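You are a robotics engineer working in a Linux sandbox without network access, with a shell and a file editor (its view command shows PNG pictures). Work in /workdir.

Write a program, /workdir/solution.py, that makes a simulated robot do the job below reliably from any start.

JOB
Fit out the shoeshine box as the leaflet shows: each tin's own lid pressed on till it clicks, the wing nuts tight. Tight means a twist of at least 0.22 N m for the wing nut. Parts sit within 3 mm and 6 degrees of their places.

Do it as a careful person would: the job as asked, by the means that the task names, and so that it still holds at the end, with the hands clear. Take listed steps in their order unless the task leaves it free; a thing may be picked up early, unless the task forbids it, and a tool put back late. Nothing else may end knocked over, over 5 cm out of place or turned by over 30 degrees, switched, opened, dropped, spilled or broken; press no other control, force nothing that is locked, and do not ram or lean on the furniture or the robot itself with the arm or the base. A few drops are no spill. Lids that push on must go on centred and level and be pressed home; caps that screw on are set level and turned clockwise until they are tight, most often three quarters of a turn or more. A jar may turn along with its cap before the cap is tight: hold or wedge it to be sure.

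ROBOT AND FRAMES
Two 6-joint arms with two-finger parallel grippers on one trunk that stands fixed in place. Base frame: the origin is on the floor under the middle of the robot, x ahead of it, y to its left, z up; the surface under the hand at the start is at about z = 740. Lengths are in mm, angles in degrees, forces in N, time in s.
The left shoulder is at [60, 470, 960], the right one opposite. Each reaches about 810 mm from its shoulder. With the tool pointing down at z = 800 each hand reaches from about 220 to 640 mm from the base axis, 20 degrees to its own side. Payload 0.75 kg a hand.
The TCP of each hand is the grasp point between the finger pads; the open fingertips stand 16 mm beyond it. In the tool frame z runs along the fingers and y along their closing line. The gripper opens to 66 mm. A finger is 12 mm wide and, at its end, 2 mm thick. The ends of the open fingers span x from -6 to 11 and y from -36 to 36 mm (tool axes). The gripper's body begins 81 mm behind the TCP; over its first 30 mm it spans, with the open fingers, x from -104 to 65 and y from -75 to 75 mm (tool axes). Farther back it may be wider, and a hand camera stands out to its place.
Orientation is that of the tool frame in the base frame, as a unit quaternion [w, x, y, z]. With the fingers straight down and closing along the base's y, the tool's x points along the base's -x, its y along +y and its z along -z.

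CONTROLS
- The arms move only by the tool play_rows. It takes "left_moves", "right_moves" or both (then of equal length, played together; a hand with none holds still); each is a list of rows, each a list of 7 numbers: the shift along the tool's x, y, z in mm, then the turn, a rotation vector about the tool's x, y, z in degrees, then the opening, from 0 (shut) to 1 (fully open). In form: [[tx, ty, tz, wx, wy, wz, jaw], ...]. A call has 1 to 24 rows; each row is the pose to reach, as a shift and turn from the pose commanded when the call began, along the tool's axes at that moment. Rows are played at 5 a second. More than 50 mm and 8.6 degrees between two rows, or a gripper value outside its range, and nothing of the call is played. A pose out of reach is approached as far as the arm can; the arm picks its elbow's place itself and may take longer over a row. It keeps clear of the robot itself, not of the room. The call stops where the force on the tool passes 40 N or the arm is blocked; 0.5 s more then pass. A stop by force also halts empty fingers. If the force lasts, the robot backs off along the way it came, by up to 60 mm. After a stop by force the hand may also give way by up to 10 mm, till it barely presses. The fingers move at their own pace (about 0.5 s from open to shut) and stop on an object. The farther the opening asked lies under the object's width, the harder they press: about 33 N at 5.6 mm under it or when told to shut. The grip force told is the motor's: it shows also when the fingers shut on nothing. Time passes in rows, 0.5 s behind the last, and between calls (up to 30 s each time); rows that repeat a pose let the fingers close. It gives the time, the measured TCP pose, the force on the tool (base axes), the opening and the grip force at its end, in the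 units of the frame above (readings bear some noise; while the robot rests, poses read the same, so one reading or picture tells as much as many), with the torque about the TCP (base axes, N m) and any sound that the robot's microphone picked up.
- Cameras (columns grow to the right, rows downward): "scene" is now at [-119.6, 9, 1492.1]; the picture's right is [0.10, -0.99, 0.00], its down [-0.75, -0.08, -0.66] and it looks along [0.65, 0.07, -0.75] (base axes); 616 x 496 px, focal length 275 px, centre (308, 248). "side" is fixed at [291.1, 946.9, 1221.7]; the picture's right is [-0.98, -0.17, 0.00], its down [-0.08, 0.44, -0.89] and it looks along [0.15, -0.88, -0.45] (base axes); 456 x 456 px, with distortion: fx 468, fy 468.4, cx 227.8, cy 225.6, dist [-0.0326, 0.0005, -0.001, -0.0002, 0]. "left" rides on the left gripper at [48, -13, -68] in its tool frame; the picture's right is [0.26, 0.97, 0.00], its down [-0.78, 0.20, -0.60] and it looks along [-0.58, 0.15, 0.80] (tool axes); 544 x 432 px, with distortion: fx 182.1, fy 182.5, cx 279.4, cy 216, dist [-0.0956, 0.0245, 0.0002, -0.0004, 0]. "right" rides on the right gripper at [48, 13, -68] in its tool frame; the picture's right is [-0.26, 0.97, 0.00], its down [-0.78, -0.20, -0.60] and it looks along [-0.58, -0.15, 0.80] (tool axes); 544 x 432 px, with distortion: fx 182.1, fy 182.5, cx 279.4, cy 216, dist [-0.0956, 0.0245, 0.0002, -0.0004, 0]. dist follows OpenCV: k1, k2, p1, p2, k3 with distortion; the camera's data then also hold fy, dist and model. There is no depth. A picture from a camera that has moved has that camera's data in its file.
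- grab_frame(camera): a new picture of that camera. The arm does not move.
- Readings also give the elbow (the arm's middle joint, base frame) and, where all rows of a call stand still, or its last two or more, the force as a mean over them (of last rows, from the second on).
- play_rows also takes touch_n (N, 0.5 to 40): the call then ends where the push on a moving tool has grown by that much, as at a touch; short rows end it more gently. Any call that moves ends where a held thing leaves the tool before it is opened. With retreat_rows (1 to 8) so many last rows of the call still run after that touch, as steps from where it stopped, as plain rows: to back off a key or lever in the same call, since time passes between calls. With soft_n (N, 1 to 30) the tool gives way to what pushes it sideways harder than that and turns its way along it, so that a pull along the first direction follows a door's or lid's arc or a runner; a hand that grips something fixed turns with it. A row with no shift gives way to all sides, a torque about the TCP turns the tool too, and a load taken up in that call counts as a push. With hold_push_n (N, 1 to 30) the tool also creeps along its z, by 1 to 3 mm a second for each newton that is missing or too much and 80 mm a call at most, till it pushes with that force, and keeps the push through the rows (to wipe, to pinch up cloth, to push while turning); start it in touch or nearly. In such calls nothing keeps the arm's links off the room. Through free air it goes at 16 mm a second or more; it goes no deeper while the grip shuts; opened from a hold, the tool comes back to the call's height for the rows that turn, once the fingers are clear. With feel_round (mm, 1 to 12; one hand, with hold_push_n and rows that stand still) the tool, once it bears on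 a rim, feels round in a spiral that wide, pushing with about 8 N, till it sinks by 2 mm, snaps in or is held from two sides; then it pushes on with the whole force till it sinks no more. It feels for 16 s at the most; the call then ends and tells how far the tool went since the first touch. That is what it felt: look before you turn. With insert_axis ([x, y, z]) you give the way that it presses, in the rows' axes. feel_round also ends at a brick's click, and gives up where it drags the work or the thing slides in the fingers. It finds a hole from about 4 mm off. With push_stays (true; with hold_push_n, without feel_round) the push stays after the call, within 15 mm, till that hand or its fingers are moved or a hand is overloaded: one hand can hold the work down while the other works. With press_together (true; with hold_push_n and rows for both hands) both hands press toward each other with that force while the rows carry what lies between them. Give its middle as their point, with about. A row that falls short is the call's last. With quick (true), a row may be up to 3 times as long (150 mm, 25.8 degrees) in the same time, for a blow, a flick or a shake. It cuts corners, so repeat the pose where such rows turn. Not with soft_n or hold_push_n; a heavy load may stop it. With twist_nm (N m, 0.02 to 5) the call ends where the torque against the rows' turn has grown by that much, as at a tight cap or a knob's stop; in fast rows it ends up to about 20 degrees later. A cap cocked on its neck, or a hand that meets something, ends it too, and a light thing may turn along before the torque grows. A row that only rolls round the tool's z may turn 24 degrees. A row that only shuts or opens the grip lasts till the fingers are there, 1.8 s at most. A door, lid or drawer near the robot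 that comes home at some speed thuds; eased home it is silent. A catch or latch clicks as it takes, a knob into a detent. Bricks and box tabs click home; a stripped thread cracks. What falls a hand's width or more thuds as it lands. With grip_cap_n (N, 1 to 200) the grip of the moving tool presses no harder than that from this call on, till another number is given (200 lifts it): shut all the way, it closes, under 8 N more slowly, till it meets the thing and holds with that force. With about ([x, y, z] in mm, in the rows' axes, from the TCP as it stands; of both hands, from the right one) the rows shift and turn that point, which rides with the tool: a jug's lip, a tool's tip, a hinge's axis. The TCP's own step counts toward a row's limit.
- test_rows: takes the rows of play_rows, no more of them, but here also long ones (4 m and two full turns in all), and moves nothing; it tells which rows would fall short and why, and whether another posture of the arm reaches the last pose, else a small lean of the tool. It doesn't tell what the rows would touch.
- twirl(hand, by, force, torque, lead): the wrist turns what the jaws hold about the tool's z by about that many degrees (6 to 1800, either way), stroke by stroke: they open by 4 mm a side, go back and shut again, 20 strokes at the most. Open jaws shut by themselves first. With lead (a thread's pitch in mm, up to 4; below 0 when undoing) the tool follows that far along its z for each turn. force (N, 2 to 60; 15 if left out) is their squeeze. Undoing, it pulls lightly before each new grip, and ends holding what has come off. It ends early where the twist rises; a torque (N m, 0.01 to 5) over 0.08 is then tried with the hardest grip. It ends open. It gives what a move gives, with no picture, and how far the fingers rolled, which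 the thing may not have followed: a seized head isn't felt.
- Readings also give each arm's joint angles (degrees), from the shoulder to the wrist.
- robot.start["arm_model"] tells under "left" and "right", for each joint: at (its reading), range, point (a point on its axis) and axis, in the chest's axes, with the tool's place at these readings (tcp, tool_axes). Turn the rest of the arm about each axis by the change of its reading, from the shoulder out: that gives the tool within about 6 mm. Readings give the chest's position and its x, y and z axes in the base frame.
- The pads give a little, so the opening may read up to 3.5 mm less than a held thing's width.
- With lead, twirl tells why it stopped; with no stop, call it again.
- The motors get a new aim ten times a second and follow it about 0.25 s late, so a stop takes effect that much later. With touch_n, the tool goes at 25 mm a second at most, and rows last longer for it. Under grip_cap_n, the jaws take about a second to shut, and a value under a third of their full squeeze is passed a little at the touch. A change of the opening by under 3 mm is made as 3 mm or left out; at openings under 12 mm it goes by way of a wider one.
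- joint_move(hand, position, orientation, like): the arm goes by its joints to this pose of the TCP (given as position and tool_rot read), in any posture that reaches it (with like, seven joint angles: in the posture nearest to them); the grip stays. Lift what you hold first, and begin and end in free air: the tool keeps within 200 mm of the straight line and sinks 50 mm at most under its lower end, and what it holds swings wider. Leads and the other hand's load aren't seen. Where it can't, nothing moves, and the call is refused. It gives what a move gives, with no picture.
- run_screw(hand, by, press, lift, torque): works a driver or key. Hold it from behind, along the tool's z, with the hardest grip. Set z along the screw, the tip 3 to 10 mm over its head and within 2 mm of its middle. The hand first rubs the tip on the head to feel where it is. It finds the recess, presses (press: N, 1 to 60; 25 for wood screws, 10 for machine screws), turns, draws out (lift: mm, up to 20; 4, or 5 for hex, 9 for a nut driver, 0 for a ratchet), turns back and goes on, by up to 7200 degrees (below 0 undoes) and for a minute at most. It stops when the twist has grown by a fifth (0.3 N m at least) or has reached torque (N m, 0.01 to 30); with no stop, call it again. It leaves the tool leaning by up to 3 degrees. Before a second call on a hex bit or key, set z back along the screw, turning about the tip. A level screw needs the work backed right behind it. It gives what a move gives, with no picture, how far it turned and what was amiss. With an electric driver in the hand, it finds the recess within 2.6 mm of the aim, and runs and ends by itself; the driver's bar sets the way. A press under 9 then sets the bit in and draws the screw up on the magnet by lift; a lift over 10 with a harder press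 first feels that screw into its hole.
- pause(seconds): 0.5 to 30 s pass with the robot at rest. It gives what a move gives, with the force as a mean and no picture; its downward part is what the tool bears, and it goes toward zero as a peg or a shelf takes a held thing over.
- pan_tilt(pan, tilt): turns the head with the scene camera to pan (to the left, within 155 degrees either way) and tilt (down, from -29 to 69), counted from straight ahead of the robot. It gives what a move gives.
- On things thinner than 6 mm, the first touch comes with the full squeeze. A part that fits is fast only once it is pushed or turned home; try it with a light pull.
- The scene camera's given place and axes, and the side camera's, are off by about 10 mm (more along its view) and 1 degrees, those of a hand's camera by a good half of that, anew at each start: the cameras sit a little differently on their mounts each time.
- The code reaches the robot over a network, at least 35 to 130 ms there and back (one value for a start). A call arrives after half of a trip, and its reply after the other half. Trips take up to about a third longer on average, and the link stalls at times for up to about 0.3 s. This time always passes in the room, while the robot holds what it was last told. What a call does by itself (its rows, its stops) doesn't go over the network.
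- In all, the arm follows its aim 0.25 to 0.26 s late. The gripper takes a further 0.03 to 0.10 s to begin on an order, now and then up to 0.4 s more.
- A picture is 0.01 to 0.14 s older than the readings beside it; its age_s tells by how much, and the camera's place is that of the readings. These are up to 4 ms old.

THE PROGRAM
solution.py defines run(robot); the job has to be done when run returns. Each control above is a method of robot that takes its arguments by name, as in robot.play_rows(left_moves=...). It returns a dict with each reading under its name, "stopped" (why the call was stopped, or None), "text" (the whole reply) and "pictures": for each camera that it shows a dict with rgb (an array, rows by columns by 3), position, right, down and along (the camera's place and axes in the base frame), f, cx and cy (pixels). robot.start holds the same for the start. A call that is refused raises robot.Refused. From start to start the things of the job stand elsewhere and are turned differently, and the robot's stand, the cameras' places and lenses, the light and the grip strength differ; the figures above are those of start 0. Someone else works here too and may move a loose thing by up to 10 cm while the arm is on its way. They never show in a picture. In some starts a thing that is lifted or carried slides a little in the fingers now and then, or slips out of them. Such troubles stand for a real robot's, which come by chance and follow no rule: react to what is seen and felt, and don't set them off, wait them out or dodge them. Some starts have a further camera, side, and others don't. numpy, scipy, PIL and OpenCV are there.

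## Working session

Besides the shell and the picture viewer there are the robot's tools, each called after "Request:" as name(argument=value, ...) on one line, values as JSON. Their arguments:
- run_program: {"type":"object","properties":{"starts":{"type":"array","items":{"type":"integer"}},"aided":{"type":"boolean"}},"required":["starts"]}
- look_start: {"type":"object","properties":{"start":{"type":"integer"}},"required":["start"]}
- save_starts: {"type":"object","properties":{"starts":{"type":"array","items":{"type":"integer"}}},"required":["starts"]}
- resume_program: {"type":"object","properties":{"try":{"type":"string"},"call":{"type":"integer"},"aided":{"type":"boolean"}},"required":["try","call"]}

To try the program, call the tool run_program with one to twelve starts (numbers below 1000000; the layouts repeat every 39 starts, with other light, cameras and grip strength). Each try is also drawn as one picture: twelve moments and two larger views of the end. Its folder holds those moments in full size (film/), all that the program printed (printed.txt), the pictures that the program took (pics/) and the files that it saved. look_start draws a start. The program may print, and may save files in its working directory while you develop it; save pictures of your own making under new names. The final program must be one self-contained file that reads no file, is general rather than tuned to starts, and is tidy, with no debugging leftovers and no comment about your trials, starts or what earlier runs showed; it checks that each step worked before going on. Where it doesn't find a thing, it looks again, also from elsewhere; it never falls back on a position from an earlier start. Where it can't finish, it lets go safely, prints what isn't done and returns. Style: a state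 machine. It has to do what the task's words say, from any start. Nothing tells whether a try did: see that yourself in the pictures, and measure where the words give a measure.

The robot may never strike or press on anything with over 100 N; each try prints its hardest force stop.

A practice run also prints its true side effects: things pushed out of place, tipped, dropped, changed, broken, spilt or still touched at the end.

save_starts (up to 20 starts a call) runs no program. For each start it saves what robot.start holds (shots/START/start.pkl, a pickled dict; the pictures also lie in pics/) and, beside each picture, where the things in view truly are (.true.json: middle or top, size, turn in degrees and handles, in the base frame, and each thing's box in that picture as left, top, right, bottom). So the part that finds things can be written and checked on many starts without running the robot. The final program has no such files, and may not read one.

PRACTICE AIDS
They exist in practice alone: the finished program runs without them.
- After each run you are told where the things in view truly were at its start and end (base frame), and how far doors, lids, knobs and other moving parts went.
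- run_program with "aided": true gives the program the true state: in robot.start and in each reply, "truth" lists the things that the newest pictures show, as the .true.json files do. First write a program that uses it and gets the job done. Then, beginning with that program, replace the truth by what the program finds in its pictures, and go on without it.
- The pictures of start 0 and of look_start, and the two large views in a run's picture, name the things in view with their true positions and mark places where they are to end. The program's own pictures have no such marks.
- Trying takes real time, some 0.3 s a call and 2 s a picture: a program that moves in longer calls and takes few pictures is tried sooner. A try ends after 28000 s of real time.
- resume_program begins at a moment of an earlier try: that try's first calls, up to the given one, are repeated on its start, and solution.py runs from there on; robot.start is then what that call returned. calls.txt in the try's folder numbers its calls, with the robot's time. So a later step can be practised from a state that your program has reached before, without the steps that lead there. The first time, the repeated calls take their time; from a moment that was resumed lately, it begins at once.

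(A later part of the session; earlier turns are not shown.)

```bash
cd /workdir && ls && wc -l src/*.py exp/*.py && cat build.sh && cat src/a_geo.py
```

```text
__pycache__
build.sh
dev.py
exp
pics
py
runs
shots
solution.py
src
start0
tmp
  161 src/a_geo.py
  301 src/b_vision.py
   82 src/c_filter.py
  223 src/d_shapes.py
  275 src/e_cell.py
  179 src/f_plan.py
   36 src/z_dev.py
   22 exp/e1.py
   37 exp/e2.py
    9 exp/e3.py
   32 exp/e4.py
   19 exp/e5.py
   11 exp/e6.py
   42 exp/lib0.py
   45 exp/lib1.py
 1474 total
#!/bin/sh
# build.sh [exp file]: dev build
cd /workdir; cat src/[a-y]_*.py src/z_dev.py $1 > solution.py; python3 -m py_compile solution.py && wc -l solution.py
import collections
import functools
import math

import cv2
import numpy as np
from scipy.spatial import ConvexHull
from scipy.spatial.transform import Rotation

# ---------------------------------------------------------------- rigid motions

EX, EY, EZ = np.eye(3)
DOWN = np.diag([-1.0, 1.0, -1.0])


def vec(*values):
    return np.array(values, float)


def norm(v):
    return float(np.linalg.norm(v))


def unit(v):
    return np.asarray(v, float) / max(norm(v), 1e-12)


def wrap(angle, period=360.0):
    return (angle + period / 2) % period - period / 2


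def rx(angle):
    c, s = math.cos(math.radians(angle)), math.sin(math.radians(angle))
    return np.array([[1, 0, 0], [0, c, -s], [0, s, c]])


def ry(angle):
    c, s = math.cos(math.radians(angle)), math.sin(math.radians(angle))
    return np.array([[c, 0, s], [0, 1, 0], [-s, 0, c]])


def rz(angle):
    c, s = math.cos(math.radians(angle)), math.sin(math.radians(angle))
    return np.array([[c, -s, 0], [s, c, 0], [0, 0, 1]])


def turn(rotvec):
    """The matrix of a rotation vector given in degrees."""
    return cv2.Rodrigues(np.radians(np.asarray(rotvec, float)))[0]


def rotvec(R):
    """The rotation vector of a matrix, in degrees."""
    return Rotation.from_matrix(R[:3, :3]).as_rotvec(degrees=True)


def pose(p=(0, 0, 0), R=None):
    T = np.eye(4)
    T[:3, 3] = p
    if R is not None:
        T[:3, :3] = R
    return T


def flat(x, y, z, yaw=0.0):
    return pose((x, y, z), rz(yaw))


def inv(T):
    return pose(-T[:3, :3].T @ T[:3, 3], T[:3, :3].T)


def at(T, points):
    return np.asarray(points, float) @ T[:3, :3].T + T[:3, 3]


def shifted(T, by):
    return pose(T[:3, 3] + by, T[:3, :3])


def raised(T, height):
    return shifted(T, EZ * height)


def yaw_of(T):
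    return math.degrees(math.atan2(T[1, 0], T[0, 0]))


def tilt_of(T):
    return math.degrees(math.acos(min(1.0, max(-1.0, T[2, 2]))))


def step(d):
    """The small motion (shift in mm, turn in degrees) as a pose."""
    return pose(d[:3], turn(d[3:]))


def unstep(T):
    return np.r_[T[:3, 3], rotvec(T)]


def blend(A, B, share):
    return A @ step(unstep(inv(A) @ B) * share)


def skew(v):
    return np.array([[0, -v[2], v[1]], [v[2], 0, -v[0]], [-v[1], v[0], 0]])


# ---------------------------------------------------------------- arm kinematics

SIDE = {"left": -1.0, "right": 1.0}
SHOULDER = {"left": vec(60, 470, 960), "right": vec(60, -470, 960)}
UPPER_ARM, ELBOW_BEND, FOREARM, HAND = 305.85, 11.23, 300.0, 199.7
FLANGE = np.array([[0.0, 0, 1], [0, 1, 0], [-1, 0, 0]])
JOINT_LOW = vec(-172, -100, 31, -120, 8, -172)
JOINT_HIGH = vec(172, 68, 165, 120, 122, 172)


def arm_chain(hand, q):
    """Tool pose, joint points and joint axes at the six joint angles q."""
    s = SIDE[hand]
    base = rz(s * q[0])
    elbow = SHOULDER[hand] + base @ ry(q[1] + ELBOW_BEND) @ EZ * UPPER_ARM
    fore = base @ ry(q[1] + q[2] - 90)
    wrist = elbow + fore[:, 0] * FOREARM
    rolled = fore @ rx(s * q[3])
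    bent = rolled @ ry(q[4])
    tool = pose(wrist + bent[:, 0] * HAND, bent @ rx(s * q[5]) @ FLANGE)
    points = np.array([SHOULDER[hand], SHOULDER[hand], elbow, wrist, wrist, wrist])
    axes = np.array([s * EZ, base[:, 1], base[:, 1], s * fore[:, 0], rolled[:, 1], s * bent[:, 0]])
    return tool, points, axes


def forward(hand, q):
    return arm_chain(hand, q)[0]


def jacobian(hand, q):
    """Shift (mm) and turn (degrees) of the tool, in base axes, for a degree of each joint."""
    tool, points, axes = arm_chain(hand, q)
    return np.vstack([np.cross(axes, tool[:3, 3] - points).T * math.pi / 180, axes.T])


def joints_for(hand, T):
    """Joint angles (elbow up, wrist bent down) for a tool pose; None beyond the arm's length."""
    s = SIDE[hand]
    w = T[:3, 3] - T[:3, 2] * HAND - SHOULDER[hand]
    length = norm(w)
    if not 60 < length < UPPER_ARM + FOREARM:
        return None
    heading = math.degrees(math.atan2(w[1], w[0]))
    bend = math.degrees(math.acos((length ** 2 - UPPER_ARM ** 2 - FOREARM ** 2) / (2 * UPPER_ARM * FOREARM)))
    lift = math.degrees(math.acos((length ** 2 + UPPER_ARM ** 2 - FOREARM ** 2) / (2 * UPPER_ARM * length)))
    q1 = math.degrees(math.atan2(math.hypot(w[0], w[1]), w[2])) - lift - ELBOW_BEND
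    q2 = bend + ELBOW_BEND
    M = (rz(heading) @ ry(q1 + q2 - 90)).T @ T[:3, :3] @ FLANGE.T
    q4 = math.degrees(math.acos(min(1.0, max(-1.0, M[0, 0]))))
    q3 = math.degrees(math.atan2(M[1, 0], -M[2, 0]))
    q5 = math.degrees(math.atan2(M[0, 1], M[0, 2]))
    return vec(s * heading, q1, q2, s * q3, q4, s * q5)
```

```bash
cd /workdir && cat src/b_vision.py src/c_filter.py
```

```text
# ---------------------------------------------------------------- pictures and edge models


class View:
    """One picture with its lens and the camera's place as it was read."""

    def __init__(self, picture):
        self.rgb = np.asarray(picture["rgb"], np.float32)
        self.height, self.width = self.rgb.shape[:2]
        self.focal = vec(picture["f"], picture.get("fy", picture["f"]))
        self.centre = vec(picture["cx"], picture["cy"]) + PIXEL_ORIGIN
        self.dist = np.asarray(picture.get("dist", np.zeros(5)), float)
        axes = np.column_stack([picture["right"], picture["down"], picture["along"]])
        self.read = pose(picture["position"], Rotation.from_matrix(axes).as_matrix())
        self.tone = cv2.GaussianBlur(self.rgb / 255, (0, 0), 0.6)

    def project(self, points):
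        """Pixels of points given in the camera's frame."""
        points = np.asarray(points, float)
        depth = np.maximum(points[..., 2], 1e-3)
        x, y = np.clip(points[..., 0] / depth, -4, 4), np.clip(points[..., 1] / depth, -4, 4)
        k1, k2, p1, p2, k3 = self.dist
        r2 = x * x + y * y
        radial = 1 + r2 * (k1 + r2 * (k2 + r2 * k3))
        u = x * radial + 2 * p1 * x * y + p2 * (r2 + 2 * x * x)
        v = y * radial + p1 * (r2 + 2 * y * y) + 2 * p2 * x * y
        return np.stack([u, v], -1) * self.focal + self.centre

    def rays(self, pixels):
        """Directions, in the camera's frame, that pixels look along."""
        pixels = np.asarray(pixels, float)
        xy = (pixels - self.centre) / self.focal
        for _ in range(25):
            ray = np.concatenate([xy, np.ones_like(xy[..., :1])], -1)
            xy = xy + 0.6 * (pixels - self.project(ray)) / self.focal
        return np.concatenate([xy, np.ones_like(xy[..., :1])], -1)

    def inside(self, pixels, margin=2.0):
        u, v = pixels[..., 0], pixels[..., 1]
        return (u > margin) & (v > margin) & (u < self.width - 1 - margin) & (v < self.height - 1 - margin)

    @staticmethod
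    def sample(image, pixels):
        pixels = np.asarray(pixels, np.float32)
        grid = pixels.reshape(-1, pixels.shape[-2], 2)
        out = cv2.remap(image, grid[..., 0], grid[..., 1], cv2.INTER_LINEAR, borderMode=cv2.BORDER_REPLICATE)
        return out.reshape(pixels.shape[:-1] + image.shape[2:])


PIXEL_ORIGIN = -0.5


def circle(radius, z, centre=(0, 0), count=16):
    a = np.arange(count) * 2 * math.pi / count
    return np.column_stack([centre[0] + radius * np.cos(a), centre[1] + radius * np.sin(a), np.full(count, z)])


def corners(xs, ys, zs):
    return np.array([[x, y, z] for x in xs for y in ys for z in zs], float)


def hull_planes(points):
    planes = ConvexHull(points).equations
    return planes[np.unique(np.round(planes, 3) + 0.0, axis=0, return_index=True)[1]]


def hull_probes(points, spacing):
    """Points along the edges of a convex solid."""
    hull = ConvexHull(points)
    edges = np.unique(np.sort(hull.simplices[:, [0, 1, 1, 2, 2, 0]].reshape(-1, 2), axis=1), axis=0)
    return np.vstack([np.linspace(points[a], points[b], 2 + int(norm(points[a] - points[b]) / spacing))
                      for a, b in edges])


class Shape:
    """A rigid thing: short pieces of its edges, and convex solids that hide what lies behind."""

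    def __init__(self):
        self.rows, self.cones, self.solids, self.wells = [], [], [], []

    def line(self, a, b, weight=1.0, spacing=7.0):
        a, b = np.asarray(a, float), np.asarray(b, float)
        count = max(1, round(norm(b - a) / spacing))
        for k in range(count):
            self.rows.append(np.r_[a + (b - a) * (k + 0.5) / count, (b - a) * 0.4 / count, weight])

    def outline(self, points, weight=1.0, spacing=7.0):
        for a, b in zip(points, np.roll(points, -1, axis=0)):
            self.line(a, b, weight, spacing)

    def ring(self, radius, z, centre=(0, 0), weight=1.0):
        count = int(np.clip(round(radius * 1.3), 12, 36))
        for p in circle(radius, z, centre, count):
            tangent = vec(centre[1] - p[1], p[0] - centre[0], 0) * 0.7 * math.pi / count
            self.rows.append(np.r_[p, tangent, weight])

    def well(self, radius, top, bottom, centre, weight=1.0):
        """A round hole: its rim, and the edge of its floor as far as the rim shows it."""
        self.ring(radius, top, centre, weight)
        first = len(self.rows)
        self.ring(radius, bottom, centre, weight)
        self.wells.append((first, len(self.rows), vec(*centre), radius, top))

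    def solid(self, points):
        self.solids.append(np.asarray(points, float))

    def cone(self, r0, z0, r1, z1, centre=(0, 0), weight=1.0):
        self.solid(np.vstack([circle(r0, z0, centre), circle(r1, z1, centre)]))
        if weight:
            self.cones.append((vec(*centre), r0, z0, r1, z1, weight))

    def block(self, xs, ys, zs, top=1.0, sides=1.0, foot=1.0, spacing=7.0):
        self.solid(corners(xs, ys, zs))
        rim = [(xs[0], ys[0]), (xs[1], ys[0]), (xs[1], ys[1]), (xs[0], ys[1])]
        for z, weight in ((zs[1], top), (zs[0], foot)):
            if weight:
                self.outline([(x, y, z) for x, y in rim], weight, spacing)
        for x, y in rim if sides else []:
            self.line((x, y, zs[0]), (x, y, zs[1]), sides, spacing)

    def done(self, spacing=8.0):
        self.rows = np.array(self.rows).reshape(-1, 7)
        planes = [hull_planes(s) for s in self.solids]
        self.starts = np.cumsum([0] + [len(p) for p in planes[:-1]])
        self.planes = np.vstack(planes)
        self.points = np.vstack(self.solids)
        self.probes = np.vstack([hull_probes(s, spacing) for s in self.solids])
        self.probes = self.probes[np.unique(np.rint(self.probes * 2.5 / spacing), axis=0, return_index=True)[1]]
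        self.low, self.high = self.points.min(0), self.points.max(0)
        self.middle, self.radius = (self.low + self.high) / 2, norm(self.high - self.low) / 2
        return self

    def distance(self, points, enough):
        """The least distance of points (in the shape's frame) from its solids, up to enough."""
        points = points[((points > self.low - enough) & (points < self.high + enough)).all(1)]
        if not len(points):
            return enough
        over = np.maximum.reduceat(points @ self.planes[:, :3].T + self.planes[:, 3], self.starts, 1)
        return min(enough, float(over.min()))

    def hides(self, eye, points, grow=-0.25):
        """Which points lie behind or in this shape, seen from eye (both in its frame)."""
        near = (self.planes[:, :3] @ eye + self.planes[:, 3] - grow).astype(np.float32)
        far = (points @ self.planes[:, :3].T + self.planes[:, 3] - grow).astype(np.float32)
        cross = near / np.where(np.abs(near - far) < 1e-6, 1e-6, near - far)
        enter = np.where(near > 0, np.where(far > 0, 2, cross), 0)
        leave = np.where((near <= 0) & (far > 0), cross, 1)
        return (np.maximum.reduceat(enter, self.starts, 1) < np.minimum.reduceat(leave, self.starts, 1)).any(1)

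    def pieces(self, eye):
        """Edge pieces (middle, half length, weight) seen from eye, and whether the shape itself shows them."""
        rows = [self.rows]
        for centre, r0, z0, r1, z1, weight in self.cones:
            off = eye[:2] - centre
            at_eye = r0 + (r1 - r0) * (eye[2] - z0) / (z1 - z0)
            spread = math.acos(np.clip(at_eye / max(norm(off), 1e-6), -1, 1))
            count = max(1, round(abs(z1 - z0) / 5))
            share = (np.arange(count)[:, None] + 0.5) / count
            for side in (-1, 1):
                a = math.atan2(off[1], off[0]) + side * spread
                low, high = (np.r_[centre + r * vec(math.cos(a), math.sin(a)), z] for r, z in ((r0, z0), (r1, z1)))
                shown = weight * (abs(at_eye) < 0.9 * norm(off))
                rest = np.tile(np.r_[(high - low) * 0.4 / count, shown], (count, 1))
                rows.append(np.hstack([low + (high - low) * share, rest]))
        rows = np.vstack(rows)
        shown = (rows[:, 6] > 0) & ~self.hides(eye, rows[:, :3])
        for first, last, centre, radius, top in self.wells:
            p = rows[first:last, :3]
            through = p + (eye - p) * ((top - p[:, 2:]) / (eye[2] - p[:, 2:]))
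            shown[first:last] &= np.linalg.norm(through[:, :2] - centre, axis=1) < radius - 1.0
        return rows, shown


def gap_between(a, A, b, B, enough):
    """The clearance between shape a at pose A and shape b at pose B, up to enough."""
    if norm(at(A, a.middle) - at(B, b.middle)) > a.radius + b.radius + enough:
        return enough
    T = inv(B) @ A
    return min(b.distance(at(T, a.probes), enough), a.distance(at(inv(T), b.probes), enough))


def seen_pieces(view, shape, T, screens=()):
    """The pieces of a shape at pose T (camera's frame) that no screen (shape, pose, margin) hides."""
    rows, shown = shape.pieces(inv(T)[:3, 3])
    points = at(T, rows[:, :3])
    shown &= (points[:, 2] > 12) & view.inside(view.project(points), 3)
    for screen, place, margin in screens:
        index = np.flatnonzero(shown)
        if len(index):
            back = inv(place)
            shown[index] = ~screen.hides(back[:3, 3], at(back, points[index]), margin)
    return rows[shown], np.flatnonzero(shown)


class Edges:
    """The picture's edges found across the pieces of a shape, and how the pieces move with its pose."""

    def __init__(self, view, rows, T, reach):
        middle, half = at(T, rows[:, :3]), rows[:, 3:6] @ T[:3, :3].T
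        self.pixels = view.project(middle)
        along = (view.project(middle + half) - view.project(middle - half)) / 2
        length = np.maximum(np.linalg.norm(along, axis=1), 1e-6)
        self.normals = along[:, ::-1] * vec(1, -1) / length[:, None]
        self.weights = rows[:, 6] * np.minimum(length / 2.0, 1.0)
        self.slopes = np.column_stack([((view.project(middle + 0.01 * axis) - self.pixels) * self.normals).sum(1) / 0.01
                                       for axis in T[:3, :3].T])
        self.jacobian = np.hstack([self.slopes, np.cross(rows[:, :3], self.slopes) * math.pi / 180])
        offsets = np.arange(-reach - 1.5, reach + 1.6, 0.5)
        spots = self.pixels[:, None] + along[:, None] * np.linspace(-1, 1, 4)[:, None]
        profile = view.sample(view.tone, spots[:, :, None] + self.normals[:, None, None] * offsets[:, None]).mean(1)
        strength = np.linalg.norm(profile[:, 2:] - profile[:, :-2], axis=2)
        before, here, after = strength[:, :-2], strength[:, 1:-1], strength[:, 2:]
        peak = np.where((here > before) & (here >= after), here, 0)
        best = np.argsort(-peak, axis=1)[:, :int(np.clip(reach, 3, 9))]
        fine = 0.25 * (after - before) / np.maximum(2 * here - before - after, 1e-6)
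        self.offsets = np.take_along_axis(offsets[2:-2] + fine, best, 1)
        self.contrast = np.take_along_axis(peak / (profile[:, 2:-2].mean(2) + 0.1), best, 1)
        self.strength = self.contrast ** 2 / (self.contrast ** 2 + FAINT_EDGE ** 2)

    def support(self, moves, blur):
        """How well the pieces lie on edges after each of these small motions."""
        grid = np.arange(-60, 60.01, 0.5)
        table = (self.strength[:, :, None] * np.exp(-0.5 * ((grid - self.offsets[:, :, None]) / blur) ** 2)).max(1)
        index = np.clip(np.rint(moves @ self.jacobian.T * 2).astype(np.int32) + 120, 0, 240)
        return table.astype(np.float32)[np.arange(len(table)), index] @ self.weights

    def nearest(self, move, blur):
        """For each piece the offset of the edge it belongs to, and the trust in that."""
        like = self.strength * np.exp(-0.5 * ((self.offsets - (self.jacobian @ move)[:, None]) / blur) ** 2)
        total = like.sum(1) + 1e-9
        return (like * self.offsets).sum(1) / total, np.minimum(like.max(1) * 1.0, 1.0)


FAINT_EDGE = 0.035
EDGE_NOISE = 0.7
RANDOM = np.random.default_rng(0)


class Fit:
    """A shape's pose in a camera's frame, what the picture tells about it, and the share of edges found."""

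    def __init__(self, T, information, gradient, score, amount):
        self.T, self.information, self.gradient, self.score, self.amount = T, information, gradient, score, amount


def search_moves(edges, spread, start, reach):
    """Draw motions from the prior and narrow down on the few that lay the pieces on edges best."""
    root = np.linalg.cholesky(spread)
    values, axes = np.linalg.eigh((edges.jacobian @ root).T @ (edges.jacobian @ root) / len(edges.weights))
    visible = np.sqrt(np.maximum(values, 1e-9))
    draws = RANDOM.normal(size=(4000, 6)) * np.minimum(1.2, visible)
    blur = max(1.0, reach / 6)
    while True:
        merit = edges.support(start + draws @ (root @ axes).T, blur) / edges.weights.sum()
        merit = merit - 0.004 * (draws ** 2).sum(1)
        kept = draws[np.argsort(-merit)[:60]]
        if blur <= 0.9:
            break
        jitter = np.minimum(0.5 * blur / visible, 0.4 * np.minimum(1, visible))
        draws = np.vstack([kept, np.repeat(kept, 25, 0) + RANDOM.normal(size=(1500, 6)) * jitter])
        blur *= 0.7
    return start + root @ axes @ kept[0]


def settle_shape(view, shape, T, T0, prior, screens):
    """Draw a shape from T onto the nearest edges."""
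    for blurs in ((2.0, 1.5, 1.2), (1.2, 1.0, 0.8), (0.8, 0.7, 0.7)):
        rows = seen_pieces(view, shape, T, screens)[0]
        if len(rows) < 6:
            return None
        edges, move, off = Edges(view, rows, T, 5), np.zeros(6), unstep(inv(T0) @ T)
        for blur in blurs:
            offset, trust = edges.nearest(move, blur)
            weighted = edges.jacobian * (trust * edges.weights / EDGE_NOISE ** 2)[:, None]
            information, gradient = weighted.T @ edges.jacobian, weighted.T @ offset
            move = np.linalg.solve(information + prior, gradient - prior @ off)
        T = T @ step(move)
    amount = float(edges.weights.sum()) + 1e-6
    return Fit(T, information, gradient - information @ move, float(trust @ edges.weights) / amount, amount)


def fit_shape(view, shape, T0, spread, screens=(), good=0.7):
    """Lay a shape on the picture's edges, from the pose T0 with the covariance spread (shape's frame)."""
    T, prior, best = T0, np.linalg.inv(spread), None
    for _ in range(3):
        rows = seen_pieces(view, shape, T, screens)[0]
        if len(rows) < 6:
            break
        rows = rows[np.sort(RANDOM.permutation(len(rows))[:300])]
        slopes = Edges(view, rows, T, 1).jacobian
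        typical = np.percentile(np.sqrt(((slopes @ spread) * slopes).sum(1)), 80)
        if typical > 1.0:
            reach = min(45, math.ceil(3 * typical) + 2)
            T = T @ step(search_moves(Edges(view, rows, T, reach), spread, -unstep(inv(T0) @ T), reach))
        fit = settle_shape(view, shape, T, T0, prior, screens)
        if fit and (best is None or fit.score > best.score):
            best = fit
        if not fit or best.score > good or typical < 4.0:
            break
        T = fit.T
    return best


# ---------------------------------------------------------------- estimation


def adjoint(T):
    """Carries a small motion from the frame T to the frame that T is given in."""
    A = np.zeros((6, 6))
    A[:3, :3] = A[3:, 3:] = T[:3, :3]
    A[:3, 3:] = skew(T[:3, 3]) @ T[:3, :3] * math.pi / 180
    return A


def variances(*deviations):
    return np.diag(np.square(np.hstack(deviations).astype(float)))


class Frame:
    """A pose with its slope: how it moves, in its own axes, with the filter's state."""

    def __init__(self, T, slope):
        self.T, self.slope = T, slope

    def then(self, local, part=None):
        slope = adjoint(inv(local)) @ self.slope
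        if part is not None:
            slope[:, part] += np.eye(6)
        return Frame(self.T @ local, slope)

    def seen_from(self, other):
        T = inv(other.T) @ self.T
        return Frame(T, self.slope - adjoint(inv(T)) @ other.slope)


class Filter:
    """One Kalman filter for the errors of the arms and cameras and for the poses of all things."""

    SIZE = 210

    def __init__(self):
        self.cov = np.zeros((self.SIZE, self.SIZE))
        self.owners, self.used = [], 0

    def enrol(self, owner, *deviations):
        spread = variances(*deviations)
        part = slice(self.used, self.used + len(spread))
        self.used = part.stop
        self.owners.append((owner, part))
        self.cov[part, part] = spread
        return part

    def origin(self):
        return Frame(np.eye(4), np.zeros((6, self.SIZE)))

    def spread(self, frame):
        return frame.slope @ self.cov @ frame.slope.T + 1e-6 * np.eye(6)

    def loosen(self, part, *deviations):
        self.cov[part, part] += variances(*deviations)

    def fade(self, part, share):
        """Keep only this share of what is known about some states."""
        self.cov[part, :] *= share
        self.cov[:, part] *= share

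    def observe(self, predict, fit, floor):
        """Take in a fit of the pose that predict() gives; floor is the least uncertainty of any fit."""
        soften = np.linalg.inv(np.eye(6) + fit.information @ floor)
        information, moved = soften @ fit.information, np.zeros(self.SIZE)
        for _ in range(3):
            frame = predict()
            pull = soften @ fit.gradient + information @ (unstep(inv(frame.T) @ fit.T) + frame.slope @ moved)
            cross = self.cov @ frame.slope.T
            gain = cross @ np.linalg.inv(np.eye(6) + information @ frame.slope @ cross)
            change = gain @ pull - moved
            for owner, part in self.owners:
                owner.correct(change[part])
            moved += change
            if np.abs(change).max() < 0.3:
                break
        self.cov -= gain @ information @ cross.T
        self.cov = (self.cov + self.cov.T) / 2
```

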